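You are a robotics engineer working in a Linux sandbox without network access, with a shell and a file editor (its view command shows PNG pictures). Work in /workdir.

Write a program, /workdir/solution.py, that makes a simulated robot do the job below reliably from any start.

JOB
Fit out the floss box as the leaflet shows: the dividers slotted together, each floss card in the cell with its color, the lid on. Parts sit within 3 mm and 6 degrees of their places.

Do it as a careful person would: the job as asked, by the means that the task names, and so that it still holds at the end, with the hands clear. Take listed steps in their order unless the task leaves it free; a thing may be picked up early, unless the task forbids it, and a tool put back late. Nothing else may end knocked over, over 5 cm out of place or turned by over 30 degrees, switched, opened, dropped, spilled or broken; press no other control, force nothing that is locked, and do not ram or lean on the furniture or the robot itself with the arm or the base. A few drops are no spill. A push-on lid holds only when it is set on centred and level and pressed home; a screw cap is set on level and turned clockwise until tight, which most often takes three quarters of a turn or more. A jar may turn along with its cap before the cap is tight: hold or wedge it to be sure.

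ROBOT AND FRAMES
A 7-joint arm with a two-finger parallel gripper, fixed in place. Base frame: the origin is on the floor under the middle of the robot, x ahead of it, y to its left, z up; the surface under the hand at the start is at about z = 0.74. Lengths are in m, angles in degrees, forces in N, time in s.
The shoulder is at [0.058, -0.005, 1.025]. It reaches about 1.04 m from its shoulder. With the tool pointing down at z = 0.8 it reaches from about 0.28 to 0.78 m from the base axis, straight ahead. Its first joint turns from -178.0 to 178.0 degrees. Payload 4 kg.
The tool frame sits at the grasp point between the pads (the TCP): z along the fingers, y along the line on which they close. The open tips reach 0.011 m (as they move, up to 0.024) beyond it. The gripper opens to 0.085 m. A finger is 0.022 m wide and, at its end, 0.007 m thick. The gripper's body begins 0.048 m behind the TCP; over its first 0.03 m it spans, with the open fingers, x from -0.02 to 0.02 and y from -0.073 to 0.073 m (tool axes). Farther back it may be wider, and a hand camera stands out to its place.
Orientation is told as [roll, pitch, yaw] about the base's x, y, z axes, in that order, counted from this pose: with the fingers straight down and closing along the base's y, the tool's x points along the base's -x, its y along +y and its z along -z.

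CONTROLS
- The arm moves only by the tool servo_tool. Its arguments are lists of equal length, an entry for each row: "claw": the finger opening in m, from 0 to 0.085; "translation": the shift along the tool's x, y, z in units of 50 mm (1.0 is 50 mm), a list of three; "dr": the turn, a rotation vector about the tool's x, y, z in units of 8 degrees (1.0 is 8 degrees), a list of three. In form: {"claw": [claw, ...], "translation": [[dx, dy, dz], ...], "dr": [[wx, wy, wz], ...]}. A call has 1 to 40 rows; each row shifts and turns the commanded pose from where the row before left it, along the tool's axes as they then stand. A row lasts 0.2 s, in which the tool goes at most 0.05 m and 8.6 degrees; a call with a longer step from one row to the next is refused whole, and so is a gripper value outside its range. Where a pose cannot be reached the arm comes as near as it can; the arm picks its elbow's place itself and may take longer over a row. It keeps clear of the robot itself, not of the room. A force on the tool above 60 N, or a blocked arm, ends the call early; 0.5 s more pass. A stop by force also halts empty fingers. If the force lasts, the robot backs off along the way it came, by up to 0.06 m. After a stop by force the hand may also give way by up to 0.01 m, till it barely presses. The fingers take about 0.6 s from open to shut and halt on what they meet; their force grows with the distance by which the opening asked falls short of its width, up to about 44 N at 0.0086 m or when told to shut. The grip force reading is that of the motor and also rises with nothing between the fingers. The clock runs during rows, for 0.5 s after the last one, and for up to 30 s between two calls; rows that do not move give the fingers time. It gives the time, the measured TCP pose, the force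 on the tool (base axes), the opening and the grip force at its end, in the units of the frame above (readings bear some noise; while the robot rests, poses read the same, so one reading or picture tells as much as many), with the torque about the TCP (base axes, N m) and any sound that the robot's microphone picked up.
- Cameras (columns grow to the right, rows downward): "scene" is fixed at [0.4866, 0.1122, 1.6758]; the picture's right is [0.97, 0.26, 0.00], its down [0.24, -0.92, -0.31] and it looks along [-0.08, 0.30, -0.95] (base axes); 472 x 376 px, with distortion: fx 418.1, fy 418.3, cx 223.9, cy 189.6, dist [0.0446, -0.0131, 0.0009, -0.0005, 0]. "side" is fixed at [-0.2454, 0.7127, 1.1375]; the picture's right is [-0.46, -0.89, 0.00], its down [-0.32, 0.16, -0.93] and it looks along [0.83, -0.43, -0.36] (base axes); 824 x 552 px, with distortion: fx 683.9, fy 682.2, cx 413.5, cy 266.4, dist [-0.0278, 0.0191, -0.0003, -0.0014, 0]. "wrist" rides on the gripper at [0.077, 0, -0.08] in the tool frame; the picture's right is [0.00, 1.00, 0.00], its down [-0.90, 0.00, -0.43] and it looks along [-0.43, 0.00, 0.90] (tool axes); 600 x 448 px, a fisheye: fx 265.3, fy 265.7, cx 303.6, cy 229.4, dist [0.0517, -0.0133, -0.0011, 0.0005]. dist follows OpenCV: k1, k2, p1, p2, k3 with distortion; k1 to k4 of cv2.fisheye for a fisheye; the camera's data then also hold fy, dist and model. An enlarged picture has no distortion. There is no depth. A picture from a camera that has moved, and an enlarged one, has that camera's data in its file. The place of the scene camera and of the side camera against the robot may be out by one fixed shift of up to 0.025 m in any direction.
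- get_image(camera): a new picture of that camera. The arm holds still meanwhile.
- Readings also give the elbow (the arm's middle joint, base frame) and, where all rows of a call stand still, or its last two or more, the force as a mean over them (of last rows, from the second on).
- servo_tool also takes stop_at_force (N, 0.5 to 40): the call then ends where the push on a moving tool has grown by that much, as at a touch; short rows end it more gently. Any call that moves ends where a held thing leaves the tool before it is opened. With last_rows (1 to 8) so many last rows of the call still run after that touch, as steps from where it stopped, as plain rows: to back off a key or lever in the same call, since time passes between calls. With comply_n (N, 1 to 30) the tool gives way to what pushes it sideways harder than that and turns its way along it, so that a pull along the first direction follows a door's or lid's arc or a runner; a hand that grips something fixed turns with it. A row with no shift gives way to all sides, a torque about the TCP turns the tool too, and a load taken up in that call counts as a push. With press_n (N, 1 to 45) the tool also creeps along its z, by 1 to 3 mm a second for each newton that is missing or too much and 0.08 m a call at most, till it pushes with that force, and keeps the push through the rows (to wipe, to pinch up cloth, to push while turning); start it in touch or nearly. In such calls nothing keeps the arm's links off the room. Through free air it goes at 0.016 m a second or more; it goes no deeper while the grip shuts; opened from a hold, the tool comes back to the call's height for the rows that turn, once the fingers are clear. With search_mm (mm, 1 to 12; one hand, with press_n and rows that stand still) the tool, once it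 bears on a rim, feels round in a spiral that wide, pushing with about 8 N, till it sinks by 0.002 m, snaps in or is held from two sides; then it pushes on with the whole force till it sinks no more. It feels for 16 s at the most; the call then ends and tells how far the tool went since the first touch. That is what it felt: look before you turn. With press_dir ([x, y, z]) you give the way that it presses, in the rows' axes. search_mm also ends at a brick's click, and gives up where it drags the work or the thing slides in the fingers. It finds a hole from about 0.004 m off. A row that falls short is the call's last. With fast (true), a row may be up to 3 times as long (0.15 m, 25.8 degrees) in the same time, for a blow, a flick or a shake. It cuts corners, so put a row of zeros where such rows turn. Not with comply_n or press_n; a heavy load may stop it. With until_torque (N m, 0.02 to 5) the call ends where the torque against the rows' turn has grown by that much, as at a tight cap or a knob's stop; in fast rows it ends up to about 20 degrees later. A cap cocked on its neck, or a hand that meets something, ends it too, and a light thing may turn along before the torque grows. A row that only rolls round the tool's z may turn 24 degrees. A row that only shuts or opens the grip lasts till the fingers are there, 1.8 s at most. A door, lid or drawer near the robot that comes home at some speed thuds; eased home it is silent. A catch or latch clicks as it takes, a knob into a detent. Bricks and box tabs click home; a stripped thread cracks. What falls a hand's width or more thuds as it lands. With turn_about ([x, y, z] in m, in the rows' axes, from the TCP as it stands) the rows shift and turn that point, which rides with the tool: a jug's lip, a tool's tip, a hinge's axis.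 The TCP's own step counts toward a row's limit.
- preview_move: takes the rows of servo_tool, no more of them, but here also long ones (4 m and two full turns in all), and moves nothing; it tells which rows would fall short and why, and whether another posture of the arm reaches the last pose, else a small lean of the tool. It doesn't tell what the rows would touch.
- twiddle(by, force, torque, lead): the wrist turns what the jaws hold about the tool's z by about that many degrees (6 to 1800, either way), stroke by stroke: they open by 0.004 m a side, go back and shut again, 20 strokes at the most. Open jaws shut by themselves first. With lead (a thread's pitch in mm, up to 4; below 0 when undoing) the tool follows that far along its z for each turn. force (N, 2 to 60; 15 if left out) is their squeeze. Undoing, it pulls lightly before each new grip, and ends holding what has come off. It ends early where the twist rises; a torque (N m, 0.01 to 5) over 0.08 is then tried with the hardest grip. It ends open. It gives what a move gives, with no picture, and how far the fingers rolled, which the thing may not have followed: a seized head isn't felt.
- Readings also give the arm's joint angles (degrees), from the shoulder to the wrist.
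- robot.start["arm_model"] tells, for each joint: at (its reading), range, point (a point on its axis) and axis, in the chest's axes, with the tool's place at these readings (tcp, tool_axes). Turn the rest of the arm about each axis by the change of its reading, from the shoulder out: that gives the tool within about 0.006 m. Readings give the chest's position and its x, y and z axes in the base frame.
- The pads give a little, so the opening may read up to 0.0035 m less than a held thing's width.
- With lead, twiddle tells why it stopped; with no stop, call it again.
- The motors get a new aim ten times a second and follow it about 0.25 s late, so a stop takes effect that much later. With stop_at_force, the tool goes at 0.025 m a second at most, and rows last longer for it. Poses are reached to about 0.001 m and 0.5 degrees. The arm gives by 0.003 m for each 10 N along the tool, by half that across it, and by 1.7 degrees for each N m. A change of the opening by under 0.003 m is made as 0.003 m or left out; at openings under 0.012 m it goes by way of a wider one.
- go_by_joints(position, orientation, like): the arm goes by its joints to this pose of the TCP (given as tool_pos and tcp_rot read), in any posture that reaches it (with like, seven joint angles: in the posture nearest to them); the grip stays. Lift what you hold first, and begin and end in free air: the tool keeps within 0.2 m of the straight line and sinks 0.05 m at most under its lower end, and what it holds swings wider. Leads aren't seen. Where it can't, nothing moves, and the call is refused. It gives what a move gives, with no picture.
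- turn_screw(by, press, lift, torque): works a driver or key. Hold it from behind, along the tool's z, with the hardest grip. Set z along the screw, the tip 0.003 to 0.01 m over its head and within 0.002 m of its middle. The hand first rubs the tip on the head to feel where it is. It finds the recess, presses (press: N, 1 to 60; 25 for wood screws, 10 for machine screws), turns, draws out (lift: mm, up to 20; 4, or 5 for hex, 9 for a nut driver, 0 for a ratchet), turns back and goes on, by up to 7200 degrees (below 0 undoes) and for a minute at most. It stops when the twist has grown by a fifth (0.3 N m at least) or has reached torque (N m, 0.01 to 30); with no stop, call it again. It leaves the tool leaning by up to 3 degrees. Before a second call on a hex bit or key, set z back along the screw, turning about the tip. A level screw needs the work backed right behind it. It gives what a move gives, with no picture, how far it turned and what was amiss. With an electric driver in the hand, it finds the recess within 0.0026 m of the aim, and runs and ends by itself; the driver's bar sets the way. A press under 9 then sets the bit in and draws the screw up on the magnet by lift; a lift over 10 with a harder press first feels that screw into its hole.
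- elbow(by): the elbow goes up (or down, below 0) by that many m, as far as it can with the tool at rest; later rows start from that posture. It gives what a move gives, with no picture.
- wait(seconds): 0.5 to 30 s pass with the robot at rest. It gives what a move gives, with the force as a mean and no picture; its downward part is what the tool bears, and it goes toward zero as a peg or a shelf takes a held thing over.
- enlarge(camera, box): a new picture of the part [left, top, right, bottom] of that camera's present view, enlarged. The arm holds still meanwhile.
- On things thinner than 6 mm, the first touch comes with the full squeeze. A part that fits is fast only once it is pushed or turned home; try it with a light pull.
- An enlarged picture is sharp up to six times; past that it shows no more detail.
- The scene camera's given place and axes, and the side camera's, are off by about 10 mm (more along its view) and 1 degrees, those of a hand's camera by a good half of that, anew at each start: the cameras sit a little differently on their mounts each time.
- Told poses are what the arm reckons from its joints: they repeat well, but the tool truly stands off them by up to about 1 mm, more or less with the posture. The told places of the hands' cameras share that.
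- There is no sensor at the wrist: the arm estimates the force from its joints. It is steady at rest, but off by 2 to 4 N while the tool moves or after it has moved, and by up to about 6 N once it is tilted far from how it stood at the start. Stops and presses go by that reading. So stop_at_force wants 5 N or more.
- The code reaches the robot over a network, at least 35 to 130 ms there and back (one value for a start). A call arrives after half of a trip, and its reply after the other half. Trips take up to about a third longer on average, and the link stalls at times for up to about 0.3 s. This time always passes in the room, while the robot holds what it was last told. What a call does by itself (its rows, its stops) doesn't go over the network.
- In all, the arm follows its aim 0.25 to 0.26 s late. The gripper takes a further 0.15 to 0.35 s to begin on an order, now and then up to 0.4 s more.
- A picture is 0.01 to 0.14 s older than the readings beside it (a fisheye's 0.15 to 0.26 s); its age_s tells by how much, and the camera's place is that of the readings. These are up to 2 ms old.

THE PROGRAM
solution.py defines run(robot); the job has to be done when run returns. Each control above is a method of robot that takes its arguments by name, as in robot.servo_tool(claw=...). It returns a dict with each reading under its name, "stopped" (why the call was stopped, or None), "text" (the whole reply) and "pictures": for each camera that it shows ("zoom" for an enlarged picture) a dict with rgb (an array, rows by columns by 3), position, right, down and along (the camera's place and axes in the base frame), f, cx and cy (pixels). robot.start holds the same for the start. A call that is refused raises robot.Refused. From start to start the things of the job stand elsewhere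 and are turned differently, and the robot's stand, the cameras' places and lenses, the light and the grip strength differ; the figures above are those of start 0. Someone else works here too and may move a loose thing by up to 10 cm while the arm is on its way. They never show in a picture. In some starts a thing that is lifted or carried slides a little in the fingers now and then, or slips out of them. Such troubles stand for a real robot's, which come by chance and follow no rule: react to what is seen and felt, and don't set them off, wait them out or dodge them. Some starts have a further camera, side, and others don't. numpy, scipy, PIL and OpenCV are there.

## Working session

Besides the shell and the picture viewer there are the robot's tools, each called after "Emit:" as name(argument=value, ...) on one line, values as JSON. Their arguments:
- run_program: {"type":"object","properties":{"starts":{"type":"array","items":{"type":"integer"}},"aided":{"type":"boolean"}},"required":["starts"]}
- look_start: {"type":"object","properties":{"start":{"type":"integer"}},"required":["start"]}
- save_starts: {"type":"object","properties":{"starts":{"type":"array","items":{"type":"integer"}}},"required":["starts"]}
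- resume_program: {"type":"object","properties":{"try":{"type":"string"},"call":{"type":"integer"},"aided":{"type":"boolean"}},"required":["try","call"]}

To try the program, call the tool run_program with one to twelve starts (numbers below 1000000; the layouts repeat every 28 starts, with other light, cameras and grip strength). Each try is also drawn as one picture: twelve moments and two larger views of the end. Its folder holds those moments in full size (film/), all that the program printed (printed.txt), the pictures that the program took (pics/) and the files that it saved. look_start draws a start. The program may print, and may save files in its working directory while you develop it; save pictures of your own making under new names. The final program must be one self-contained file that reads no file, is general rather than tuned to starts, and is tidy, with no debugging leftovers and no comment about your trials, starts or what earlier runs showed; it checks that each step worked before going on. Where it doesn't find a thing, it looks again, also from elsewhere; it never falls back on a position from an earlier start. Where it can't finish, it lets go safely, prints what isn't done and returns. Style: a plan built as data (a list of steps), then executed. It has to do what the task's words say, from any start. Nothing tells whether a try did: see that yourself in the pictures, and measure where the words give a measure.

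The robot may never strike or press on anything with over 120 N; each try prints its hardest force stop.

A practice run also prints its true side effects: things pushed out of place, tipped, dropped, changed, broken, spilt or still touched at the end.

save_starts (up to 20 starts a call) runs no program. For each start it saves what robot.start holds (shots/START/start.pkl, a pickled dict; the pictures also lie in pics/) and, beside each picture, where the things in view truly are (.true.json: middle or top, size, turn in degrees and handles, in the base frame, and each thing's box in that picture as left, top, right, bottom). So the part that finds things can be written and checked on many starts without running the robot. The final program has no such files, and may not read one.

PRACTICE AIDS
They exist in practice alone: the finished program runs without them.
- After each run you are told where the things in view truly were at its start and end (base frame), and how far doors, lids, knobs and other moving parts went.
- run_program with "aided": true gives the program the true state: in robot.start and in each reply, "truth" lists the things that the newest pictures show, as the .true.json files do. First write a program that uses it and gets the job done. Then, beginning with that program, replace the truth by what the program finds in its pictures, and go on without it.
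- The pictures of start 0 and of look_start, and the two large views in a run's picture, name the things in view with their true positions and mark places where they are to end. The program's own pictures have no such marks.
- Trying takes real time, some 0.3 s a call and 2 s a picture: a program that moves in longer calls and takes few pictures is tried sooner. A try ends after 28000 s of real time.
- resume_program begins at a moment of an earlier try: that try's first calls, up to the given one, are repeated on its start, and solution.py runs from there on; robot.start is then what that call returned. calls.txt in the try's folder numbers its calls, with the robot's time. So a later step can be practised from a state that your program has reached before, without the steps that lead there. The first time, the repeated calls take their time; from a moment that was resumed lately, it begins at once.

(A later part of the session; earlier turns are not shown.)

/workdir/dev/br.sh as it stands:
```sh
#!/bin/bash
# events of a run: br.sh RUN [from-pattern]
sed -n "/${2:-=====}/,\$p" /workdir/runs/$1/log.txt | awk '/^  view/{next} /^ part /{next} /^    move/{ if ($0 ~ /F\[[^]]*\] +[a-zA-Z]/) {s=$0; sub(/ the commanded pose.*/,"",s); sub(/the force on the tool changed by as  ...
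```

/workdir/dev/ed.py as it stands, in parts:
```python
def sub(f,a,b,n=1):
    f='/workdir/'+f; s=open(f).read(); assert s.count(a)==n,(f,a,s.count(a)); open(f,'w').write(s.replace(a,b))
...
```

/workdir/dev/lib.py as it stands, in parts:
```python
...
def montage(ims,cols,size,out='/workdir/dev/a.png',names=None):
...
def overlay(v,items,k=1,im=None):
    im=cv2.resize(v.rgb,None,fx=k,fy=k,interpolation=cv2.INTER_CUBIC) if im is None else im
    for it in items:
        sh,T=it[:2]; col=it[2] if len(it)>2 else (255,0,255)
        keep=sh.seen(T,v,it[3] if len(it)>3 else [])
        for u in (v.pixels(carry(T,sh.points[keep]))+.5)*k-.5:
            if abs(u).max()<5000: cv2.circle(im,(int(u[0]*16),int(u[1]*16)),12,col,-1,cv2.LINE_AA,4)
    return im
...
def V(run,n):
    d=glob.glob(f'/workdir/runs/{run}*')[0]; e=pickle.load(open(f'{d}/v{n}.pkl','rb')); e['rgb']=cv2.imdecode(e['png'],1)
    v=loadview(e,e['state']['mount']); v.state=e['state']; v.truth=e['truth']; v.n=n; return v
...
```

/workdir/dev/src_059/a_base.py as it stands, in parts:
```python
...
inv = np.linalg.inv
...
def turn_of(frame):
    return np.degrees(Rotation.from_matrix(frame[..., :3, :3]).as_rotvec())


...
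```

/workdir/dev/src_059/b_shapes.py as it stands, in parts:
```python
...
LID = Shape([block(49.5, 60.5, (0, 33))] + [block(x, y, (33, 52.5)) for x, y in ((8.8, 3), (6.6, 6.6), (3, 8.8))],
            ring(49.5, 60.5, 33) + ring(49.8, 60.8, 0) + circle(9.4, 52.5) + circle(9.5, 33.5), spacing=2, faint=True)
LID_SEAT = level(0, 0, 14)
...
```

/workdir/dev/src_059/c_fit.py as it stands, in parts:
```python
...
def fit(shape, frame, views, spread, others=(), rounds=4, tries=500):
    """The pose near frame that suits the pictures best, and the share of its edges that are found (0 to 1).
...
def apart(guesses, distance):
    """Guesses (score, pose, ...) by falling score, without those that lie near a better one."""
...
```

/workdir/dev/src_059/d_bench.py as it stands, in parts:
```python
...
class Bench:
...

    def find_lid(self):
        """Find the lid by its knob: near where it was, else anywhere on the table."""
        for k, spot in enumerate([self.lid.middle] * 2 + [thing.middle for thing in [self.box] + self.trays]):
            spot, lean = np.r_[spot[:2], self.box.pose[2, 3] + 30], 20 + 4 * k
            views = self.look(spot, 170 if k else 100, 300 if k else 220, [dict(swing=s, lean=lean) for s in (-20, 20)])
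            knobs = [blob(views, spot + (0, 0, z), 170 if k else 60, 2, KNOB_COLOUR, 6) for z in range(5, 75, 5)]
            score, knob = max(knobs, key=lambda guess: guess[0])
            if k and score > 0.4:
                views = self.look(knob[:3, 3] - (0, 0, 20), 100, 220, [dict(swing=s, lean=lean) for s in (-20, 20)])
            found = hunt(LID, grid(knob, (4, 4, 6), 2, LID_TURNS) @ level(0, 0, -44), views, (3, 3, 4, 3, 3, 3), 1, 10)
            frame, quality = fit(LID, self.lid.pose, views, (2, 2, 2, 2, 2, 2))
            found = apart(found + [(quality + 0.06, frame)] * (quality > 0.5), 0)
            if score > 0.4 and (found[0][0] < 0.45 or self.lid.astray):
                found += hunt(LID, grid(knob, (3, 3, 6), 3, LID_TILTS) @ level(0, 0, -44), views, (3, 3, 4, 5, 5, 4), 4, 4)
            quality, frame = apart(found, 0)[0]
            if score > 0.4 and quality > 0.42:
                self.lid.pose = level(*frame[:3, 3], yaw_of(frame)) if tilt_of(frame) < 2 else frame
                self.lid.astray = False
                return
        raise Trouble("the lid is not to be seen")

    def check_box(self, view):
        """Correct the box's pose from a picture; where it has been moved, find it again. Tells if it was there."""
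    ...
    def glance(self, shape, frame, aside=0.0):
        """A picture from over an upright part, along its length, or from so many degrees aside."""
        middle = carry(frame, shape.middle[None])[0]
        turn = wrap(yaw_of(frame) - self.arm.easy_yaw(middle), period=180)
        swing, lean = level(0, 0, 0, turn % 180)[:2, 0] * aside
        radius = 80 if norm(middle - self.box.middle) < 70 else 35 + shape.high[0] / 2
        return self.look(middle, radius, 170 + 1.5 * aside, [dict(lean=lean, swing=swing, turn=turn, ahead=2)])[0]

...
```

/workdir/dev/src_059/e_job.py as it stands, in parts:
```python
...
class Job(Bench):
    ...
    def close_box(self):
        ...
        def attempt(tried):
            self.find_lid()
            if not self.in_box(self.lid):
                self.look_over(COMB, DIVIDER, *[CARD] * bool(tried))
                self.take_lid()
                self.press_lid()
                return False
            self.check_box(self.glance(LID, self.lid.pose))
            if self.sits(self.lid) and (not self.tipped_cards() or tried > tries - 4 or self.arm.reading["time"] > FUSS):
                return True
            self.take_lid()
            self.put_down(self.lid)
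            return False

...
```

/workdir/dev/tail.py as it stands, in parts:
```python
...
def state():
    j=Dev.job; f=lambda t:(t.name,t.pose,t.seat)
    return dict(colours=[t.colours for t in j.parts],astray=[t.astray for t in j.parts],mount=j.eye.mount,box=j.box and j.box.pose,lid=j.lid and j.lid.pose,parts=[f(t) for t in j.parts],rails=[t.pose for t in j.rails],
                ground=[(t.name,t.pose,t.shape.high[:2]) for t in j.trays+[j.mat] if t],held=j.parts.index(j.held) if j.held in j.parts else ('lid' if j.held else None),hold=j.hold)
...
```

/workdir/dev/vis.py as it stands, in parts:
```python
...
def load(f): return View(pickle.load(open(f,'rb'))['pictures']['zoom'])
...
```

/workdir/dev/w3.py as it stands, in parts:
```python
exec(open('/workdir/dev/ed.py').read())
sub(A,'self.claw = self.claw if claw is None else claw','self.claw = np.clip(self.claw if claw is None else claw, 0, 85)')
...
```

```bash
cd /workdir && dev/br.sh 059_start33 "===== lid" | cut -c1-150 | head -50; echo; dev/br.sh 059_start36 | grep -A14 "take orange card w1.5 lean 0 cost 30" | cut -c1-140; cat > dev/fin.py <<'E'
import pickle,glob,re,sys
for d in sorted(glob.glob(f'/workdir/runs/{sys.argv[1]}*')):
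    fs=sorted(glob.glob(d+'/v*.pkl'),key=lambda f:int(re.findall(r'v(\d+).pkl',f)[0]))
    p=pickle.load(open(fs[-1],'rb')); print(d[-11:],[min(t['tilt'],180-t['tilt']) for t in p['truth']])
E
python dev/fin.py 059
```

```text
===== lid call 540 cpu 56
 lid [807.4 198.9 749.6] y139.3 t0.0 0.6249445676803589
 take lid w19 lean 12 cost 13 claw 36 scoop False
  lid hold [-7.5 -0.1 61.7] [ -6.2 -10.8  59.7] q0.80
 move c567 t796.5 [536.3 339.6 825.2] [  3.3 -11.3   0.  -20.1] e[ 0.5  0.4 12.7] w20.0 j[ 19  88 -15  39 -10] F[-0.6, 0.7, 2.1] stopped in row 12: to
 lid [540.8 343.5 757.6] y136.2 t2.6 0.5842289328575134
 take lid w19 lean 3 cost 0 claw 36 scoop False
 put_down lid call 579
 move c581 t825.0 [669.9 251.7 808.9] [-0.2  0.1  0.   0.1] e[ 0.7 -0.7  6.8] w19.3 j[ 20  51 -19  71  10] F[-0.7, 0.2, 2.4] stopped in row 15: touch
 lid [668.6 251.6 750. ] y128.0 t0.0 0.6217931509017944
TROUBLE the fingers missed the lid
 lid [728.6 239.9 750.2] y129.4 t0.0 0.5984399914741516
  lid hold [ 1.5  0.1 63.1] [-0.1  0.  60. ] q0.77
 move c673 t935.7 [539.5 341.3 826.3] [  0.    0.2   0.  -19.9] e[-0.7 -0.8 12.6] w20.0 j[ 33  72 -29  64   0] F[0.9, 0.3, 2.5] stopped in row 12: tou
 lid [541.4 343.7 757.5] y135.9 t0.0 0.5448055863380432
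 UNWIND [89.1, 41.1, 54.0, 105.0, -16.0, 32.7, -2.9]
 put_down lid call 688
 move c690 t970.1 [669.2 253.3 810. ] [-0.1  0.3  0.   0.2] e[-0.3  0.7  7.9] w19.3 j[-9 50  8 70 -3] F[-2.1, 0.6, 2.4] stopped in row 15: touch
 lid [668.8 253.  750.2] y128.1 t0.0 0.6177718043327332
  lid hold [ 0.4  0.  64.2] [-0.4 -0.2 74.9] q0.83
 move c740 t1030.0 [539.2 341.1 826.8] [ 0.4 -0.6  0.  -4.9] e[ 0.4  0.5 12.1] w19.3 j[-5 73  4 58 -7] F[-1.0, 1.3, 2.9] stopped in row 13: touch
 lid [540.7 339.6 763.2] y135.8 t0.0 0.573088526725769
  read black card v256 False q0.20 [0.  0.5 0. ] [ 0.  0. -0.] ERR[-0.8 -0.4  0.1] ty-44.0 tt0
END cpu 83

 take orange card w1.5 lean 0 cost 30 claw 8 scoop True
  TILT c438 servo_tool ora -0.3/4
  TILT c441 servo_tool ora -0.3/7
  tipped orange card +1/0.34/7 w8.0 v135
  TILT c444 servo_tool ora -1.7/4
  TILT c446 servo_tool ora -0.3/8
  tipped orange card +1/0.32/8 w8.0 v136
  TILT c448 servo_tool ora -1.7/4
  TILT c450 servo_tool ora -0.3/8
  tipped orange card +1/0.30/8 w8.0 v137
  TILT c452 servo_tool ora -1.7/4
  TILT c454 servo_tool ora -0.3/8
  tipped orange card +1/0.31/8 w8.0 v138
  TILT c456 servo_tool ora -1.7/4
  TILT c458 servo_tool ora -0.3/7
059_start29 [0, 0, 0, 0, 0, 0, 0, 0, 0, 0, 0, 0, 0, 0, 0, 0]
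059_start31 [0, 0, 0, 0, 0, 0, 0, 0, 0, 0, 0, 0, 0, 0, 0, 0]
059_start32 [0, 0, 0, 0, 0, 0, 0, 0, 0, 0, 0, 0, 0, 0, 0, 0]
059_start33 [0, 0, 0, 0, 0, 0, 0, 0, 0, 0, 0, 0, 0, 0, 0, 0]
059_start34 [0, 0, 0, 0, 0, 0, 0, 0, 0, 0, 0, 0, 0, 0, 0, 0]
059_start36 [0, 0, 0, 0, 0, 0, 0, 0, 0, 0, 0, 0, 0, 0, 0, 0]
```

```bash
cd /workdir && awk '/take orange card w1.5 lean 0 cost 30/{f=1} {b[NR]=$0} f{n++} n==22{for(i=NR-30;i<=NR;i++)print b[i]; exit}' runs/059_start36/log.txt | cut -c1-160; grep -n "lid \[54" -B4 runs/059_start33/log.txt | grep -E "view|lid"
```

```text
  read orange card v133 True q0.72 [-0.  -0.   0.1] [6.5 0.  0. ] ERR[ 0.7 -0.6  0.4] ty-45.0 tt8
  read red card v133 True q0.86 [-0.  -0.2  0. ] [ 0.  0. -1.] ERR[ 0.3 -1.   0.4] ty-46.0 tt0
 settled red card False [0.2 1. ]
    move c433 t608.8 [514.5 480.2 850.2] [ 0.1  0.1  0.  -2.4] e[-0.   0.4 -0.6] w84.8 j[-4 47  4 74 -4] F[1.3, -0.1, 0.4]  
  view 134 call 434
  refit box v[134] q0.73 True [505.  449.4 748.9] y-45.5 t0.0 d[-0.   0.3 -0. ][0. 0. 0.] ERR[-0.  -0.6  0.4] ty-45.0 tt0
  read red card v134 True q0.78 [-0.  -0.2  0. ] [ 0.  0. -1.] ERR[ 0.5 -0.7  0.4] ty-46.0 tt0
  read yellow card v134 True q0.80 [ 0.  -0.5  0. ] [0. 0. 0.] ERR[ 0.5 -0.1  0.4] ty-46.0 tt0
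  read orange card v134 True q0.84 [ 0.  -0.   0.1] [6.5 0.  0. ] ERR[ 0.9 -0.4  0.4] ty-45.0 tt8
 take orange card w1.5 lean 0 cost 30 claw 8 scoop True
    move c435 t613.1 [518.8 481.8 830.7] [ 0.1  0.1  0.  -2.2] e[ 0.3 -0.3 -0.3] w8.8 j[-4 47  4 73 -3] F[-0.6, -1.3, 0.1]  
    move c436 t614.9 [517.9 482.2 808.7] [ 0.1  0.1  0.  -2.3] e[-0.6  0.1 -0.3] w8.8 j[-4 48  4 70 -4] F[1.3, -1.7, 2.1]  
    move c437 t615.9 [517.1 483.4 809.3] [ 0.1  0.1  0.  -2.4] e[-0.  -0.1  0. ] w8.8 j[-4 48  4 70 -4] F[1.6, 0.8, -0.2]  
  TILT c438 servo_tool ora -0.3/4
    move c438 t617.1 [517.1 483.4 809.2] [ 0.1  0.1  0.  -2.4] e w1.5 j[-4 48  4 70 -4] F[1.4, 0.9, -0.3]  
    move c439 t618.0 [516.1 484.2 813.2] [ 0.1  0.1  0.  -2.5] e[-0.1 -0.1  0.2] w1.5 j[-4 48  4 71 -4] F[1.0, -0.8, -2.3]  
    move c440 t619.6 [516.5 484.5 809.6] [ 0.1  0.1  0.  -2.5] e[ 0.3  0.2 -0.4] w1.5 j[-4 48  4 70 -4] F[-0.4, 0.4, -1.9]  
  TILT c441 servo_tool ora -0.3/7
    move c441 t620.9 [516.5 484.5 809.6] [ 0.1  0.1  0.  -2.5] e w8.0 j[-4 48  4 70 -4] F[-0.4, 0.4, -1.6]  
    move c442 t622.5 [516.5 484.5 809.6] [ 0.1  0.1  0.  -2.5] e[0.1 0.1 0.5] w8.0 j[-4 48  4 70 -4] F[-0.5, 0.2, -1.7]  
  view 135 call 443
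  tipped orange card +1/0.34/7 w8.0 v135
  TILT c444 servo_tool ora -1.7/4
    move c444 t623.8 [516.5 484.5 809.6] [ 0.1  0.1  0.  -2.5] e w1.5 j[-4 48  4 70 -4] F[-0.6, 0.3, -1.6]  
    move c445 t625.4 [516.4 484.5 809.6] [ 0.1  0.1  0.  -2.5] e[0.  0.1 0.5] w1.5 j[-4 48  4 70 -4] F[-0.5, -1.3, 0.5]  
  TILT c446 servo_tool ora -0.3/8
    move c446 t627.1 [516.4 484.5 809.6] [ 0.1  0.1  0.  -2.5] e w8.0 j[-4 48  4 70 -4] F[-0.5, -1.3, 0.4]  
  view 136 call 447
  tipped orange card +1/0.32/8 w8.0 v136
  TILT c448 servo_tool ora -1.7/4
    move c448 t628.4 [516.4 484.5 809.6] [ 0.1  0.1  0.  -2.5] e w1.5 j[-4 48  4 70 -4] F[-0.6, -1.4, 0.3]  
1019-  view 181 call 572
1021-  view 182 call 574
1022: lid [540.8 343.5 757.6] y136.2 t2.6 0.5842289328575134
1264-  view 222 call 678
1266-  view 223 call 680
1267: lid [541.4 343.7 757.5] y135.9 t0.0 0.5448055863380432
1403-  view 245 call 745
1405-  view 246 call 747
1406: lid [540.7 339.6 763.2] y135.8 t0.0 0.573088526725769
```

```bash
cd /workdir && cat > dev/l9.py <<'E'
exec(open('/workdir/dev/lib.py').read())
ims=[]
for n in(182,223):
    vs=[V('059_start33',k) for k in(n-1,n)]; st=vs[1].state; B=st['box']; seat=B@LID_SEAT
    print('before',(inv(B)@st['lid'])[:3,3])
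    for nm,T in(('seat',seat),('before',st['lid'])):
        F,q=fit(LID,T,vs,(2,2,2,2,2,2)); print(nm,(inv(B)@F)[:3,3],turn_of(inv(seat)@F),round(q,2))
    A=V('059_start33',n+1).state['lid']; print('after',(inv(B)@A)[:3,3])
    for v in vs: ims.append(overlay(v,[(LID,A,(255,0,0)),(LID,seat,(0,255,0))],k=1.5)[100:-100,100:-100])
montage(ims,2,700)
E
python dev/l9.py
```

```text
before [-0.    0.65 14.67]
seat [-0.54 -0.83 14.16] [ 0.14  0.5  -0.04] 0.58
before [-0.55 -0.84 14.19] [  0.81  -0.11 179.96] 0.58
after [-1.92  1.84  9.05]
before [-0.03 -1.33 14.62]
seat [-0.28 -2.17 14.23] [-0.2   0.58 -0.18] 0.55
before [-0.25 -2.18 14.19] [  0.85   0.21 179.88] 0.54
after [-0.99  0.53  8.93]
```

View /workdir/dev/a.png

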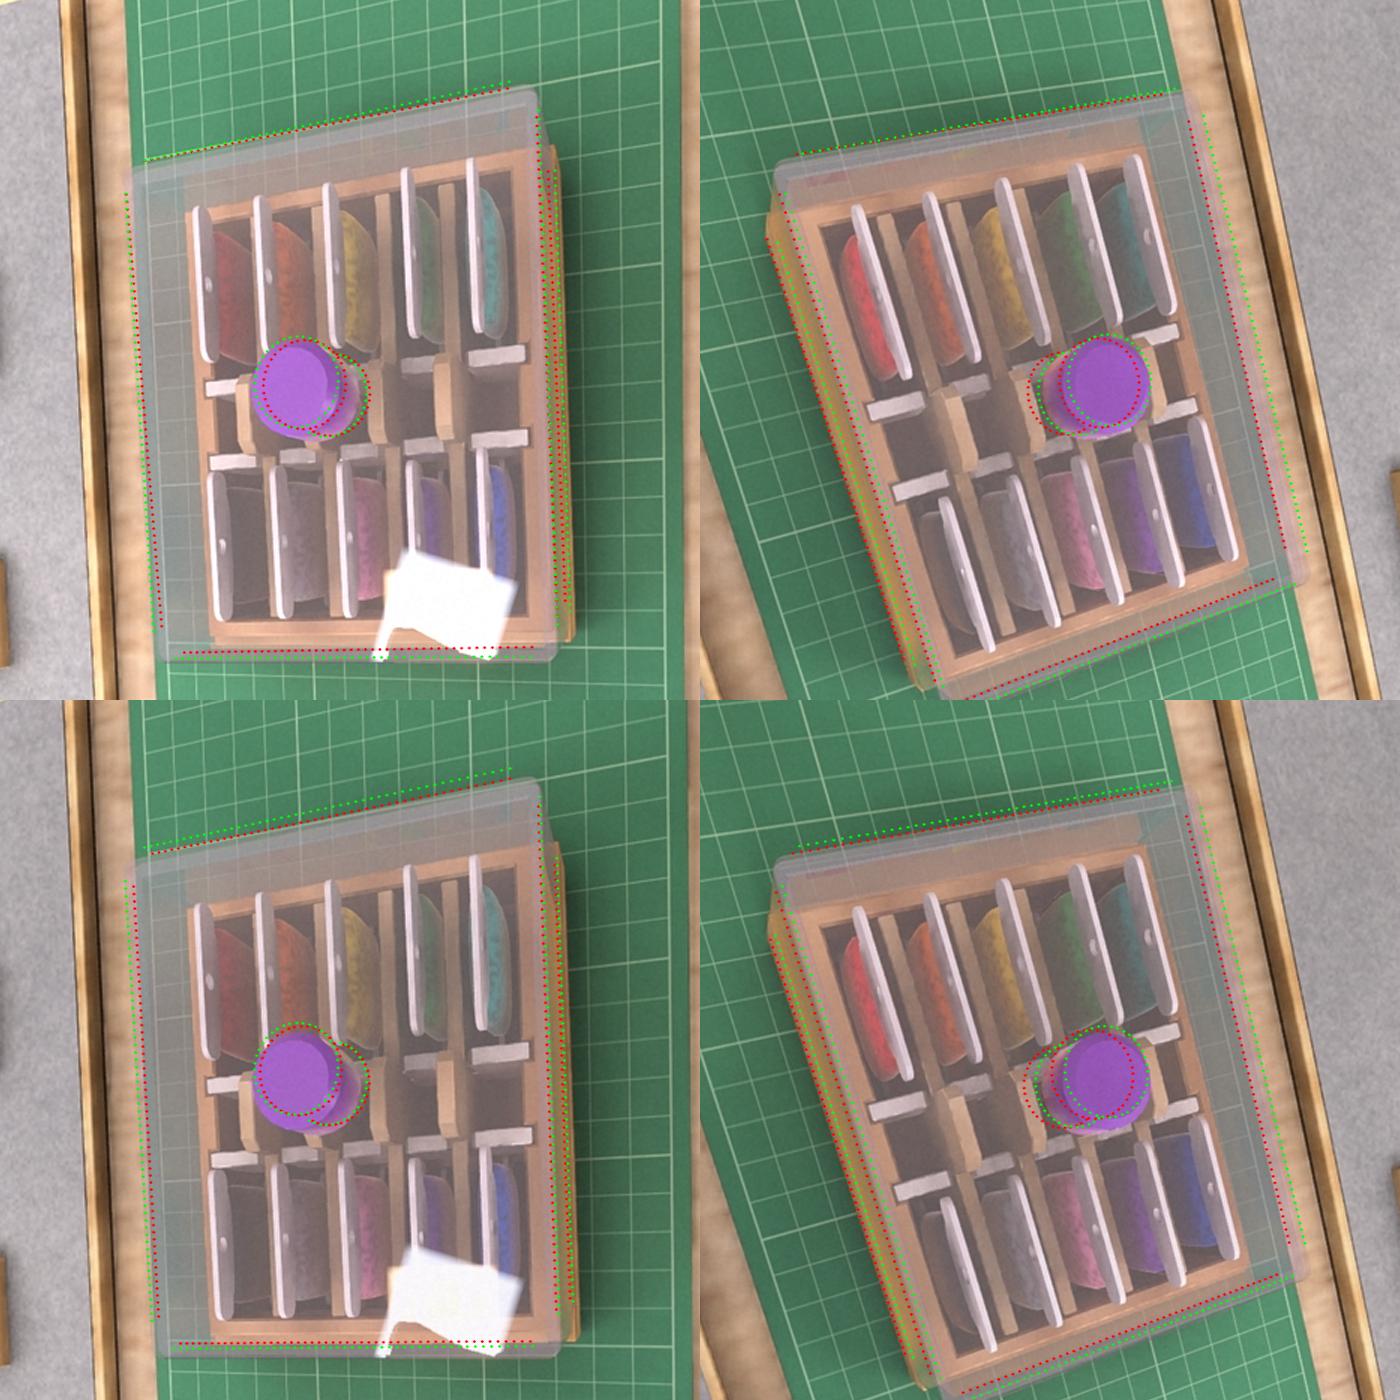

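```bash
cd /workdir && python - <<'E'
exec(open('dev/ed.py').read())
sub(D,'''            quality, frame = apart(found, 0)[0]
            if score > 0.4 and quality > 0.42:
''','''            quality, frame = apart([(quality * (not self.sunk_in(frame)), frame) for quality, frame in found], 0)[0]
            if score > 0.4 and quality > 0.42:
''')
sub(D,'''    def find_lid(self):''','''    def sunk_in(self, frame):
        """Whether the lid would be deeper on the box there than it can be."""
        x, y, z = (inv(self.box.pose @ LID_SEAT) @ frame)[:3, 3]
        return np.hypot(x, y) < 15 and z < -2.2

    def find_lid(self):''')
sub(D,'''            found = apart(found + [(quality + 0.06, frame)] * (quality > 0.5), 0)
''','''            found = apart(found + [(quality + 0.06 * (quality > 0.5), frame)], 0)
''')
sub(E,'''            self.check_box(self.glance(LID, self.lid.pose))
            if self.sits''','''            seen = self.lid.pose
            if self.check_box(self.glance(LID, seen)):
                self.lid.pose = seen
            if self.sits''')
E
grep -n "def hunt" -A14 src/c_fit.py; grep -n "def apart" -A10 src/c_fit.py; dev/mk.sh tail
```

```text
181:def hunt(shape, frames, views, spread, count, distance, others=()):
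182-    """Fit the shape at the most promising of many poses: (share of edges found, pose), best first."""
183-    score = sum(match(shape, frames, view, 2.5, *shape.rough) for view in views)
184-    best = np.argsort(-score)[:400 * count]
185-    seeds = apart(zip(score[best], frames[best]), distance)[:count]
186-    return apart([fit(shape, seed, views, spread, others)[::-1] for _, seed in seeds], distance)
187-
188-
189-def white_topped(frames, views, count):
190-    """So many of the poses of a card at which all views show its upper edge whitest."""
191-    tops, rises = carry(frames, np.array([(x, 0, CARD.height) for x in range(-14, 15, 7)])), []
192-    for view in views:
193-        white = cv2.GaussianBlur(view.rgb, (0, 0), 0.8).min(2)
194-        near = np.ones((2 * round(2 / view.grain(frames[0, :3, 3])) + 1,) * 2)
195-        rise = cv2.dilate(white, near) / np.float32(cv2.medianBlur(white, 61) + 10.0)
165:def apart(guesses, distance):
166-    """Guesses (score, pose, ...) by falling score, without those that lie near a better one."""
167-    kept = []
168-    for guess in sorted(guesses, key=lambda guess: -guess[0]):
169-        if all(norm(guess[1][:3, 3] - other[1][:3, 3]) > distance for other in kept):
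170-            kept.append(guess)
171-    return kept
172-
173-
174-def grid(frame, halves, step, turns):
175-    """Poses over a block of places round frame, each with all the given turns."""
```

Emit:
run_program(starts=[37,38,40,41,43,44,45], aided=true)

```text
start 37: the program ran to its end; ended at 802 s after 541 calls; force stops 0; side effects: none; picture: runs/060_start37/film.png
truly, at the start (base frame, m): floss box middle [0.514, 0.347, 0.758], turned 45.0 degrees; comb strip middle [0.69, 0.074, 0.762], turned 45.0 degrees; comb strip middle [0.719, 0.044, 0.762], turned 45.0 degrees; tab divider middle [0.57, 0.194, 0.769], turned -45.0 degrees; tab divider middle [0.599, 0.164, 0.769], turned -45.0 degrees; tab divider middle [0.629, 0.135, 0.769], turned -45.0 degrees; tab divider middle [0.659, 0.105, 0.769], turned -45.0 degrees; floss card middle [0.408, 0.533, 0.77], turned -45.0 degrees; floss card middle [0.308, 0.498, 0.77], turned -45.0 degrees; floss card middle [0.473, 0.468, 0.77], turned -45.0 degrees; floss card middle [0.343, 0.598, 0.77], turned -45.0 degrees; floss card middle [0.373, 0.433, 0.77], turned -45.0 degrees; floss card middle [0.34, 0.466, 0.77], turned -45.0 degrees; floss card middle [0.44, 0.5, 0.77], turned -45.0 degrees; floss card middle [0.406, 0.401, 0.77], turned -45.0 degrees; floss card middle [0.375, 0.565, 0.77], turned -45.0 degrees
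truly, at the end (base frame, m): floss box middle [0.515, 0.346, 0.758], turned 46.0 degrees; comb strip middle [0.508, 0.353, 0.76], turned 46.0 degrees; comb strip middle [0.522, 0.339, 0.76], turned 46.0 degrees; tab divider middle [0.533, 0.364, 0.767], turned -134.0 degrees; tab divider middle [0.521, 0.352, 0.767], turned -134.0 degrees; tab divider middle [0.509, 0.339, 0.767], turned -134.0 degrees; tab divider middle [0.498, 0.327, 0.767], turned -134.0 degrees; floss card middle [0.468, 0.343, 0.769], turned -134.0 degrees; floss card middle [0.479, 0.356, 0.769], turned -134.0 degrees; floss card middle [0.492, 0.367, 0.769], turned -134.0 degrees; floss card middle [0.503, 0.38, 0.769], turned -134.0 degrees; floss card middle [0.515, 0.392, 0.769], turned -134.0 degrees; floss card middle [0.515, 0.298, 0.769], turned -134.0 degrees; floss card middle [0.527, 0.31, 0.769], turned -134.0 degrees; floss card middle [0.539, 0.324, 0.769], turned -134.0 degrees; floss card middle [0.55, 0.335, 0.769], turned -134.0 degrees
The floss box is fitted out and closed.

start 38: the program ran to its end; ended at 840 s after 605 calls; force stops 0; side effects: none; picture: runs/060_start38/film.png
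truly, at the start (base frame, m): floss box middle [0.541, 0.272, 0.758], turned -45.0 degrees; comb strip middle [0.69, 0.003, 0.762], turned 45.0 degrees; comb strip middle [0.719, -0.027, 0.762], turned 45.0 degrees; tab divider middle [0.57, 0.123, 0.769], turned -45.0 degrees; tab divider middle [0.599, 0.094, 0.769], turned -45.0 degrees; tab divider middle [0.629, 0.064, 0.769], turned -45.0 degrees; tab divider middle [0.659, 0.034, 0.769], turned -45.0 degrees; floss card middle [0.408, 0.462, 0.77], turned -45.0 degrees; floss card middle [0.308, 0.427, 0.77], turned -45.0 degrees; floss card middle [0.473, 0.397, 0.77], turned -45.0 degrees; floss card middle [0.343, 0.527, 0.77], turned -45.0 degrees; floss card middle [0.373, 0.362, 0.77], turned -45.0 degrees; floss card middle [0.34, 0.395, 0.77], turned -45.0 degrees; floss card middle [0.44, 0.43, 0.77], turned -45.0 degrees; floss card middle [0.406, 0.33, 0.77], turned -45.0 degrees; floss card middle [0.375, 0.495, 0.77], turned -45.0 degrees
truly, at the end (base frame, m): floss box middle [0.543, 0.265, 0.758], turned -45.0 degrees; comb strip middle [0.55, 0.272, 0.76], turned -45.0 degrees; comb strip middle [0.536, 0.258, 0.76], turned -45.0 degrees; tab divider middle [0.525, 0.283, 0.767], turned -45.0 degrees; tab divider middle [0.537, 0.271, 0.767], turned -45.0 degrees; tab divider middle [0.549, 0.259, 0.767], turned -45.0 degrees; tab divider middle [0.561, 0.247, 0.767], turned -45.0 degrees; floss card middle [0.542, 0.312, 0.769], turned -45.0 degrees; floss card middle [0.554, 0.3, 0.769], turned -45.0 degrees; floss card middle [0.567, 0.288, 0.769], turned -45.0 degrees; floss card middle [0.577, 0.276, 0.769], turned -44.0 degrees; floss card middle [0.59, 0.264, 0.769], turned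 -44.0 degrees; floss card middle [0.496, 0.266, 0.769], turned -44.0 degrees; floss card middle [0.508, 0.254, 0.769], turned -44.0 degrees; floss card middle [0.52, 0.242, 0.769], turned -44.0 degrees; floss card middle [0.532, 0.231, 0.769], turned -44.0 degrees
The floss box is fitted out and closed.

start 40: the program ran to its end; ended at 744 s after 542 calls; force stops 0; side effects: none; picture: runs/060_start40/film.png
truly, at the start (base frame, m): floss box middle [0.413, 0.441, 0.758], turned 148.0 degrees; comb strip middle [0.584, 0.18, 0.762], turned 45.0 degrees; comb strip middle [0.613, 0.15, 0.762], turned 45.0 degrees; tab divider middle [0.464, 0.3, 0.769], turned -45.0 degrees; tab divider middle [0.493, 0.27, 0.769], turned -45.0 degrees; tab divider middle [0.523, 0.241, 0.769], turned -45.0 degrees; tab divider middle [0.553, 0.211, 0.769], turned -45.0 degrees; floss card middle [0.302, 0.639, 0.77], turned -45.0 degrees; floss card middle [0.202, 0.604, 0.77], turned -45.0 degrees; floss card middle [0.367, 0.574, 0.77], turned -45.0 degrees; floss card middle [0.237, 0.704, 0.77], turned -45.0 degrees; floss card middle [0.267, 0.539, 0.77], turned -45.0 degrees; floss card middle [0.234, 0.572, 0.77], turned -45.0 degrees; floss card middle [0.334, 0.606, 0.77], turned -45.0 degrees; floss card middle [0.299, 0.507, 0.77], turned -45.0 degrees; floss card middle [0.269, 0.671, 0.77], turned -45.0 degrees
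truly, at the end (base frame, m): floss box middle [0.412, 0.44, 0.758], turned 150.0 degrees; comb strip middle [0.417, 0.449, 0.76], turned -30.0 degrees; comb strip middle [0.407, 0.432, 0.76], turned -30.0 degrees; tab divider middle [0.39, 0.453, 0.767], turned -31.0 degrees; tab divider middle [0.404, 0.445, 0.767], turned -30.0 degrees; tab divider middle [0.419, 0.436, 0.767], turned -30.0 degrees; tab divider middle [0.433, 0.427, 0.767], turned -30.0 degrees; floss card middle [0.425, 0.395, 0.769], turned -30.0 degrees; floss card middle [0.41, 0.403, 0.769], turned -30.0 degrees; floss card middle [0.395, 0.412, 0.769], turned -30.0 degrees; floss card middle [0.381, 0.421, 0.769], turned -30.0 degrees; floss card middle [0.366, 0.429, 0.769], turned -30.0 degrees; floss card middle [0.458, 0.451, 0.769], turned -30.0 degrees; floss card middle [0.443, 0.46, 0.769], turned -30.0 degrees; floss card middle [0.428, 0.468, 0.769], turned -30.0 degrees; floss card middle [0.414, 0.478, 0.769], turned -30.0 degrees
The floss box is fitted out and closed.

start 41: the program ran to its end; ended at 1011 s after 422 calls; force stops 0; side effects: none; picture: runs/060_start41/film.png
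truly, at the start (base frame, m): floss box middle [0.535, 0.465, 0.758], turned 50.0 degrees; comb strip middle [0.654, 0.18, 0.762], turned 45.0 degrees; comb strip middle [0.684, 0.15, 0.762], turned 45.0 degrees; tab divider middle [0.534, 0.3, 0.769], turned -45.0 degrees; tab divider middle [0.564, 0.27, 0.769], turned -45.0 degrees; tab divider middle [0.594, 0.241, 0.769], turned -45.0 degrees; tab divider middle [0.623, 0.211, 0.769], turned -45.0 degrees; floss card middle [0.372, 0.639, 0.77], turned -45.0 degrees; floss card middle [0.273, 0.604, 0.77], turned -45.0 degrees; floss card middle [0.437, 0.574, 0.77], turned -45.0 degrees; floss card middle [0.307, 0.704, 0.77], turned -45.0 degrees; floss card middle [0.338, 0.539, 0.77], turned -45.0 degrees; floss card middle [0.305, 0.572, 0.77], turned -45.0 degrees; floss card middle [0.405, 0.606, 0.77], turned -45.0 degrees; floss card middle [0.37, 0.507, 0.77], turned -45.0 degrees; floss card middle [0.34, 0.671, 0.77], turned -45.0 degrees
truly, at the end (base frame, m): floss box middle [0.535, 0.465, 0.758], turned 49.0 degrees; comb strip middle [0.527, 0.472, 0.76], turned 49.0 degrees; comb strip middle [0.542, 0.459, 0.76], turned 49.0 degrees; tab divider middle [0.551, 0.485, 0.767], turned -130.0 degrees; tab divider middle [0.54, 0.472, 0.768], turned -130.0 degrees; tab divider middle [0.674, 0.423, 0.752], turned -95.0 degrees; tab divider middle [0.623, 0.211, 0.769], turned -45.0 degrees; floss card middle [0.372, 0.639, 0.77], turned -45.0 degrees; floss card middle [0.273, 0.604, 0.77], turned -45.0 degrees; floss card middle [0.437, 0.574, 0.77], turned -45.0 degrees; floss card middle [0.307, 0.704, 0.77], turned -45.0 degrees; floss card middle [0.338, 0.539, 0.77], turned -45.0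 degrees; floss card middle [0.305, 0.572, 0.77], turned -45.0 degrees; floss card middle [0.405, 0.606, 0.77], turned -45.0 degrees; floss card middle [0.37, 0.507, 0.77], turned -45.0 degrees; floss card middle [0.34, 0.671, 0.77], turned -45.0 degrees
Stopped at 'tab dividers': the tab divider slipped out. Not done: tab dividers, first row of cards, second row of cards, lid

start 43: the program ran to its end; ended at 1007 s after 649 calls; force stops 0; side effects: none; picture: runs/060_start43/film.png
truly, at the start (base frame, m): floss box middle [0.541, 0.272, 0.758], turned -45.0 degrees; comb strip middle [0.688, -0.006, 0.762], turned 43.0 degrees; comb strip middle [0.716, -0.037, 0.762], turned 43.0 degrees; tab divider middle [0.572, 0.119, 0.769], turned -47.0 degrees; tab divider middle [0.601, 0.088, 0.769], turned -47.0 degrees; tab divider middle [0.629, 0.057, 0.769], turned -47.0 degrees; tab divider middle [0.658, 0.026, 0.769], turned -47.0 degrees; floss card middle [0.408, 0.462, 0.77], turned -45.0 degrees; floss card middle [0.308, 0.427, 0.77], turned -45.0 degrees; floss card middle [0.473, 0.397, 0.77], turned -45.0 degrees; floss card middle [0.343, 0.527, 0.77], turned -45.0 degrees; floss card middle [0.373, 0.362, 0.77], turned -45.0 degrees; floss card middle [0.34, 0.395, 0.77], turned -45.0 degrees; floss card middle [0.44, 0.43, 0.77], turned -45.0 degrees; floss card middle [0.406, 0.33, 0.77], turned -45.0 degrees; floss card middle [0.375, 0.495, 0.77], turned -45.0 degrees
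truly, at the end (base frame, m): floss box middle [0.542, 0.271, 0.758], turned -43.0 degrees; comb strip middle [0.549, 0.279, 0.76], turned -43.0 degrees; comb strip middle [0.535, 0.264, 0.76], turned -43.0 degrees; tab divider middle [0.524, 0.289, 0.767], turned -43.0 degrees; tab divider middle [0.536, 0.277, 0.767], turned -44.0 degrees; tab divider middle [0.548, 0.265, 0.767], turned -42.0 degrees; tab divider middle [0.561, 0.254, 0.767], turned -43.0 degrees; floss card middle [0.539, 0.319, 0.769], turned -43.0 degrees; floss card middle [0.551, 0.307, 0.769], turned -43.0 degrees; floss card middle [0.565, 0.295, 0.769], turned -43.0 degrees; floss card middle [0.577, 0.282, 0.769], turned -43.0 degrees; floss card middle [0.589, 0.273, 0.769], turned -43.0 degrees; floss card middle [0.495, 0.271, 0.769], turned -43.0 degrees; floss card middle [0.507, 0.26, 0.769], turned -43.0 degrees; floss card middle [0.519, 0.248, 0.769], turned -43.0 degrees; floss card middle [0.532, 0.236, 0.769], turned -43.0 degrees
The floss box is fitted out and closed.

start 44: the program ran to its end; ended at 2026 s after 1020 calls; force stops 0; side effects: none; picture: runs/060_start44/film.png
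truly, at the start (base frame, m): floss box middle [0.503, 0.435, 0.758], turned 52.0 degrees; comb strip middle [0.613, 0.13, 0.762], turned 45.0 degrees; comb strip middle [0.643, 0.1, 0.762], turned 45.0 degrees; tab divider middle [0.494, 0.251, 0.769], turned -45.0 degrees; tab divider middle [0.523, 0.221, 0.769], turned -45.0 degrees; tab divider middle [0.553, 0.191, 0.769], turned -45.0 degrees; tab divider middle [0.582, 0.161, 0.769], turned -45.0 degrees; floss card middle [0.337, 0.604, 0.77], turned -45.0 degrees; floss card middle [0.237, 0.569, 0.77], turned -45.0 degrees; floss card middle [0.402, 0.538, 0.77], turned -45.0 degrees; floss card middle [0.272, 0.669, 0.77], turned -45.0 degrees; floss card middle [0.302, 0.504, 0.77], turned -45.0 degrees; floss card middle [0.27, 0.536, 0.77], turned -45.0 degrees; floss card middle [0.369, 0.571, 0.77], turned -45.0 degrees; floss card middle [0.335, 0.471, 0.77], turned -45.0 degrees; floss card middle [0.304, 0.636, 0.77], turned -45.0 degrees
truly, at the end (base frame, m): floss box middle [0.506, 0.432, 0.758], turned 52.0 degrees; comb strip middle [0.498, 0.438, 0.761], turned 52.0 degrees; comb strip middle [0.515, 0.426, 0.76], turned 52.0 degrees; tab divider middle [0.522, 0.452, 0.768], turned -125.0 degrees; tab divider middle [0.512, 0.439, 0.767], turned -124.0 degrees; tab divider middle [0.501, 0.425, 0.767], turned -124.0 degrees; tab divider middle [0.491, 0.412, 0.767], turned -124.0 degrees; floss card middle [0.58, 0.339, 0.829], turned -78.0 degrees; floss card middle [0.481, 0.367, 0.811], turned -78.0 degrees; floss card middle [0.686, 0.165, 0.754], turned -54.0 degrees; floss card middle [0.491, 0.463, 0.768], turned -125.0 degrees; floss card middle [0.501, 0.476, 0.768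], turned -125.0 degrees; floss card middle [0.489, 0.322, 0.808], turned -78.0 degrees; floss card middle [0.589, 0.294, 0.825], turned -78.0 degrees; floss card middle [0.507, 0.233, 0.801], turned -78.0 degrees; floss card middle [0.571, 0.384, 0.832], turned -78.0 degrees
Letting go: the yellow card slipped out.
Stopped at 'first row of cards': the lid is not to be seen. Not done: first row of cards, second row of cards, lid

start 45: the program ran to its end; ended at 692 s after 505 calls; force stops 0; side effects: none; picture: runs/060_start45/film.png
truly, at the start (base frame, m): floss box middle [0.431, 0.411, 0.758], turned 134.0 degrees; comb strip middle [0.619, 0.145, 0.762], turned 45.0 degrees; comb strip middle [0.649, 0.115, 0.762], turned 45.0 degrees; tab divider middle [0.499, 0.265, 0.769], turned -45.0 degrees; tab divider middle [0.529, 0.235, 0.769], turned -45.0 degrees; tab divider middle [0.558, 0.205, 0.769], turned -45.0 degrees; tab divider middle [0.588, 0.176, 0.769], turned -45.0 degrees; floss card middle [0.337, 0.604, 0.77], turned -45.0 degrees; floss card middle [0.237, 0.569, 0.77], turned -45.0 degrees; floss card middle [0.402, 0.538, 0.77], turned -45.0 degrees; floss card middle [0.272, 0.669, 0.77], turned -45.0 degrees; floss card middle [0.302, 0.504, 0.77], turned -45.0 degrees; floss card middle [0.27, 0.536, 0.77], turned -45.0 degrees; floss card middle [0.369, 0.571, 0.77], turned -45.0 degrees; floss card middle [0.335, 0.471, 0.77], turned -45.0 degrees; floss card middle [0.304, 0.636, 0.77], turned -45.0 degrees
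truly, at the end (base frame, m): floss box middle [0.429, 0.411, 0.758], turned 135.0 degrees; comb strip middle [0.437, 0.417, 0.76], turned 135.0 degrees; comb strip middle [0.422, 0.403, 0.76], turned 135.0 degrees; tab divider middle [0.411, 0.428, 0.767], turned -46.0 degrees; tab divider middle [0.423, 0.416, 0.767], turned -45.0 degrees; tab divider middle [0.435, 0.404, 0.767], turned -46.0 degrees; tab divider middle [0.447, 0.392, 0.767], turned -45.0 degrees; floss card middle [0.43, 0.364, 0.769], turned -45.0 degrees; floss card middle [0.418, 0.375, 0.769], turned -45.0 degrees; floss card middle [0.406, 0.388, 0.769], turned -45.0 degrees; floss card middle [0.394, 0.399, 0.769], turned -45.0 degrees; floss card middle [0.382, 0.412, 0.769], turned -45.0 degrees; floss card middle [0.476, 0.409, 0.769], turned -45.0 degrees; floss card middle [0.464, 0.422, 0.769], turned -45.0 degrees; floss card middle [0.452, 0.434, 0.769], turned -45.0 degrees; floss card middle [0.44, 0.446, 0.769], turned -45.0 degrees
The floss box is fitted out and closed.
```

```bash
cd /workdir && python dev/fin.py 060; for s in 41 44; do echo "== $s"; dev/br.sh 060_start$s | grep -vE "^===|^ (felt|box|lid )|tipped|TILT|lid hold|UNWIND|move c1[0-9] " | sed 's/\([0-9]\.[0-9][0-9]\/[0-9.]*\*\? \)\{2,4\}//' | cut -c1-150 | head -42; done
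```

```text
060_start37 [0, 0, 0, 0, 0, 0, 0, 0, 0, 0, 0, 0, 0, 0, 0, 0]
060_start38 [0, 0, 0, 0, 0, 0, 0, 0, 0, 0, 0, 0, 0, 0, 0, 0]
060_start40 [0, 0, 0, 0, 0, 0, 0, 0, 0, 0, 0, 0, 0, 0, 0, 0]
060_start41 [0, 0, 0, 0, 1, 90, 0, 0, 0, 0, 0, 0, 0, 0, 0, 0]
060_start43 [0, 0, 0, 0, 0, 0, 0, 0, 0, 0, 0, 0, 0, 0, 0, 0]
060_start44 [0, 0, 0, 5, 0, 0, 0, 15, 15, 90, 23, 21, 15, 14, 14, 15]
060_start45 [0, 0, 0, 0, 0, 0, 0, 0, 0, 0, 0, 0, 0, 0, 0, 0]
== 41
 take comb strip w4 lean 1 cost 1 claw 16 scoop False
 take tab divider w4 lean 1 cost 0 claw 16 scoop False
 move c127 t219.7 [529.5 456.9 848. ] [ -0.3  -0.   -0.  -84.3] e[ 0.  -2.5 -1.1] w0.0 j[ 13  50 -11  74 -79] F[-0.1, 1.1, 0.9] stopped in row 20: the
TROUBLE the tab divider slipped out
  read tab divider v41 False q0.35 [-1.3  1.7 44. ] [0.2 0.2 1.3] ERR none near
 search tab divider 3 v44 at [529.1 457.1] 1.38 [528.4 430.9 774.4] y153.3 t89.9 ERR[-0.   0.9 -0.5] ty-116.0 tt90
 shelves tab divider call 142
 search tab divider 3 v49 at [718.2 344.2] 1.31 0.56/0.73* [730.1 329.3 785.2] y-139.0 t89.9 ERR[-0.3  0.7  0.2] ty2.0 tt90
 take tab divider w4 lean 50 cost 51 claw 19 scoop False
 put_down tab divider call 160
 move c162 t309.6 [664.7 397.  809.4] [  6.5 -10.1   0.   -0.2] e[ 0.1  0.4 14.6] w3.9 j[-14  51  15  57  -7] F[-0.2, 3.4, -0.3] stopped in row 15: to
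 take tab divider w4 lean 6 cost 6 claw 16 scoop False
 move c173 t325.6 [568.8 442.  849. ] [ -2.2  -5.   -0.  -60.7] e[ 41.4 -18.8  -0.8] w0.0 j[  0  47   6  72 -64] F[0.2, 0.8, 0.4] stopped in row 14: t
TROUBLE the tab divider slipped out
 search tab divider 3 v54 at [570.2 441.2] 1.28 [583.8 416.  769.3] y-7.2 t105.1 ERR[-1.2  0.8 -0.6] ty139.0 tt105
 shelves tab divider call 186
 make_room tab divider call 186
 push tab divider call 186
 search tab divider 3 v59 at [595.5 399.2] 1.30 0.57/0.70* [592.9 416.8 768.3] y-2.3 t104.6 ERR[-0.2  0.7  0.5] ty139.0 tt104
 shelves tab divider call 201
 make_room tab divider call 201
 push tab divider call 201
 search tab divider 3 v64 at [605.2 400.5] 1.31 0.58/0.70* [602.1 418.3 767.4] y0.3 t107.0 ERR[-0.6  0.5 -0.1] ty132.0 tt107
 shelves tab divider call 216
 make_room tab divider call 216
 push tab divider call 216
 search tab divider 3 v69 at [625.2 405.5] 1.32 [606.9 416.5 761.5] y10.6 t103.9 ERR[-0.3  0.7 -0.1] ty123.0 tt104
 shelves tab divider call 231
 make_room tab divider call 231
 push tab divider call 231
 search tab divider 3 v74 at [614.4 388.5] 1.29 [606.7 414.4 751.9] y-161.6 t90.7 ERR[-0.4  0.4 -0.3] ty-76.0 tt90
 shelves tab divider call 246
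 make_room tab divider call 246
 push tab divider call 246
 search tab divider 3 v79 at [619.1 377.4] 1.27 0.55/0.69* [613.6 395.1 752.3] y-162.1 t90.7 ERR[-0.6  1.   0.1] ty-87.0 tt90
 shelves tab divider call 261
 make_room tab divider call 261
 push tab divider call 261
 search tab divider 3 v84 at [622.2 367. ] 1.26 0.54/0.71* [616.9 384.9 752.4] y-162.5 t90.7 ERR[-0.5  0.8  0.2] ty-88.0 tt90
 move c276 t648.3 [ 713.4  249.1 1008. ] [ 6.6 -2.5  0.   7.4] e[ -0.8   0.5 -32. ] w85.0 j[-30   4  24 106   7] F[0.6, 2.5, 0.0] it fell short 
 shelves tab divider call 279
 make_room tab divider call 279
== 44
 take comb strip w4 lean 1 cost 1 claw 16 scoop False
 take comb strip w4 lean 1 cost 1 claw 16 scoop False
 take tab divider w4 lean 1 cost 0 claw 16 scoop False
 take tab divider w4 lean 1 cost 1 claw 16 scoop False
 move c225 t366.2 [407.8 533.1 855. ] [ -0.    0.    0.  -17.8] e[-71.2  79.4   0.5] w0.0 j[  6  56  -6  70 -14] F[-0.4, 1.7, 0.5] stopped in row 4: t
TROUBLE the yellow card slipped out
 search yellow card 8 v73 at [408.1 533.3] 0.79 [402.  538.9 791.4] y-90.3 t177.6 ERR[0.3 0.7 0.9] ty-45.0 tt0
 search yellow card 8 v76 at [408.1 533.3] 0.86 [405.4 533.8 751.2] y45.3 t8.5 ERR[ 1.8 -2.7  1.5] ty-45.0 tt0
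 search yellow card 8 v79 at [518.1 533.3] 0.00 [405.5 534.7 798. ] y-136.6 t1.7 ERR none near
 search yellow card 8 v82 at [463.1 628.6] 0.00 [407.4 532.6 796. ] y-138.8 t4.6 ERR none near
 move c257 t454.1 [ 489.1  521.2 1029.1] [ 3.6  1.2  0.  12.3] e[ -0.5  -0.9 -10.9] w85.2 j[-30   5  26 110  11] F[-0.5, 1.9, -1.5] it fell short 
 search yellow card 8 v85 at [353.1 628.6] 0.85 [397.9 542.7 751.1] y45.2 t7.6 ERR[-2.3  1.7  1.4] ty-45.0 tt0
 search yellow card 8 v88 at [298.1 533.3] 0.95 [400.4 538.7 793.8] y112.7 t166.7 ERR[-1.   4.4  3.8] ty-45.0 tt0
 search yellow card 8 v91 at [353.1 438.1] 0.00 [408.  532.1 796.1] y-141.2 t3.9 ERR none near
 search yellow card 8 v94 at [463.1 438.1] 0.00 [407.6 534.5 798.2] y-136.1 t3.9 ERR none near
 take yellow card w1.5 lean 13 cost 0 claw 16 scoop False
 move c292 t555.7 [478.8 460.4 864.7] [  1.3  -0.3   0.  -84.8] e[-1.3  7.5 10.2] w4.0 j[  9  62  -8  67 -79] F[-3.4, 8.7, 9.2] it fell short 
 move c293 t557.0 [481.4 457.1 866.4] [  1.2  -0.3   0.  -84.8] e[ 1.3  4.2 11.9] w2.9 j[  9  62  -8  68 -79] F[-0.2, 1.8, 1.8] stopped in row 4: touc
TROUBLE the arm stopped: stopped in row 4: the force on the tool changed by as much as was asked; the commanded pose now lies on the row's line, as fa
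 put_down yellow card call 293
 move c294 t562.4 [699.7 189.9 825.2] [-0.2  0.1  0.  -0.2] e[-1.3 -1.1 -1.9] w1.6 j[-3 46  3 73 -1] F[-1.1, -0.5, 1.9] it fell short 
 move c296 t567.1 [705.4 191.3 807.3] [-0.3 -0.3 -0.   0.2] e[ 4.4  0.3 10.2] w0.0 j[-2 46  3 71 -1] F[-0.2, 1.4, -1.2] stopped in row 15: touch
TROUBLE the yellow card slipped out
 search yellow card 8 v97 at [704.9 190.9] 1.29 [707.1 166.1 754. ] y91.8 t90.7 ERR[ 0.6  0.6 -0.2] ty-54.0 tt90
TROUBLE the lid is not to be seen
 search yellow card 8 v110 at [686.6 165.6] 1.33 0.59/0.71* [707.4 166.  754.8] y91.6 t90.3 ERR[0.9 0.4 0.7] ty-54.0 tt90
TROUBLE the lid is not to be seen
 search yellow card 8 v123 at [686.9 165.4] 1.34 0.58/0.75* [707.1 166.2 753.9] y91.7 t90.4 ERR[ 0.7  0.6 -0.2] ty-54.0 tt90
TROUBLE the lid is not to be seen
 search yellow card 8 v136 at [686.7 165.6] 1.32 0.57/0.74* [707.3 166.2 754.1] y91.5 t90.3 ERR[0.8 0.6 0. ] ty-54.0 tt90
TROUBLE the lid is not to be seen
 search yellow card 8 v149 at [686.8 165.6] 1.33 0.58/0.74* [707.3 165.8 754. ] y91.5 t90.2 ERR[ 0.8  0.2 -0.1] ty-54.0 tt90
TROUBLE the lid is not to be seen
 search yellow card 8 v162 at [686.8 165.2] 1.32 0.57/0.74* [707.2 166.2 754.3] y91.7 t90.3 ERR[0.7 0.6 0.2] ty-54.0 tt90
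TROUBLE the lid is not to be seen
 search yellow card 8 v175 at [686.7 165.6] 1.35 0.59/0.72* [707.4 165.9 754.6] y91.6 t90.3 ERR[0.9 0.3 0.5] ty-54.0 tt90
TROUBLE the lid is not to be seen
 search yellow card 8 v188 at [686.9 165.3] 1.33 0.58/0.75* [707.2 165.8 754.2] y91.4 t90.3 ERR[0.7 0.2 0.1] ty-54.0 tt90
TROUBLE the lid is not to be seen
 search yellow card 8 v201 at [686.7 165.2] 1.33 0.58/0.73* [707.3 166.  754.1] y91.4 t90.3 ERR[0.8 0.4 0. ] ty-54.0 tt90
TROUBLE the lid is not to be seen
 search yellow card 8 v214 at [686.8 165.4] 1.33 0.58/0.72* [707.1 166.1 754.7] y91.8 t90.6 ERR[0.6 0.5 0.5] ty-54.0 tt90
```

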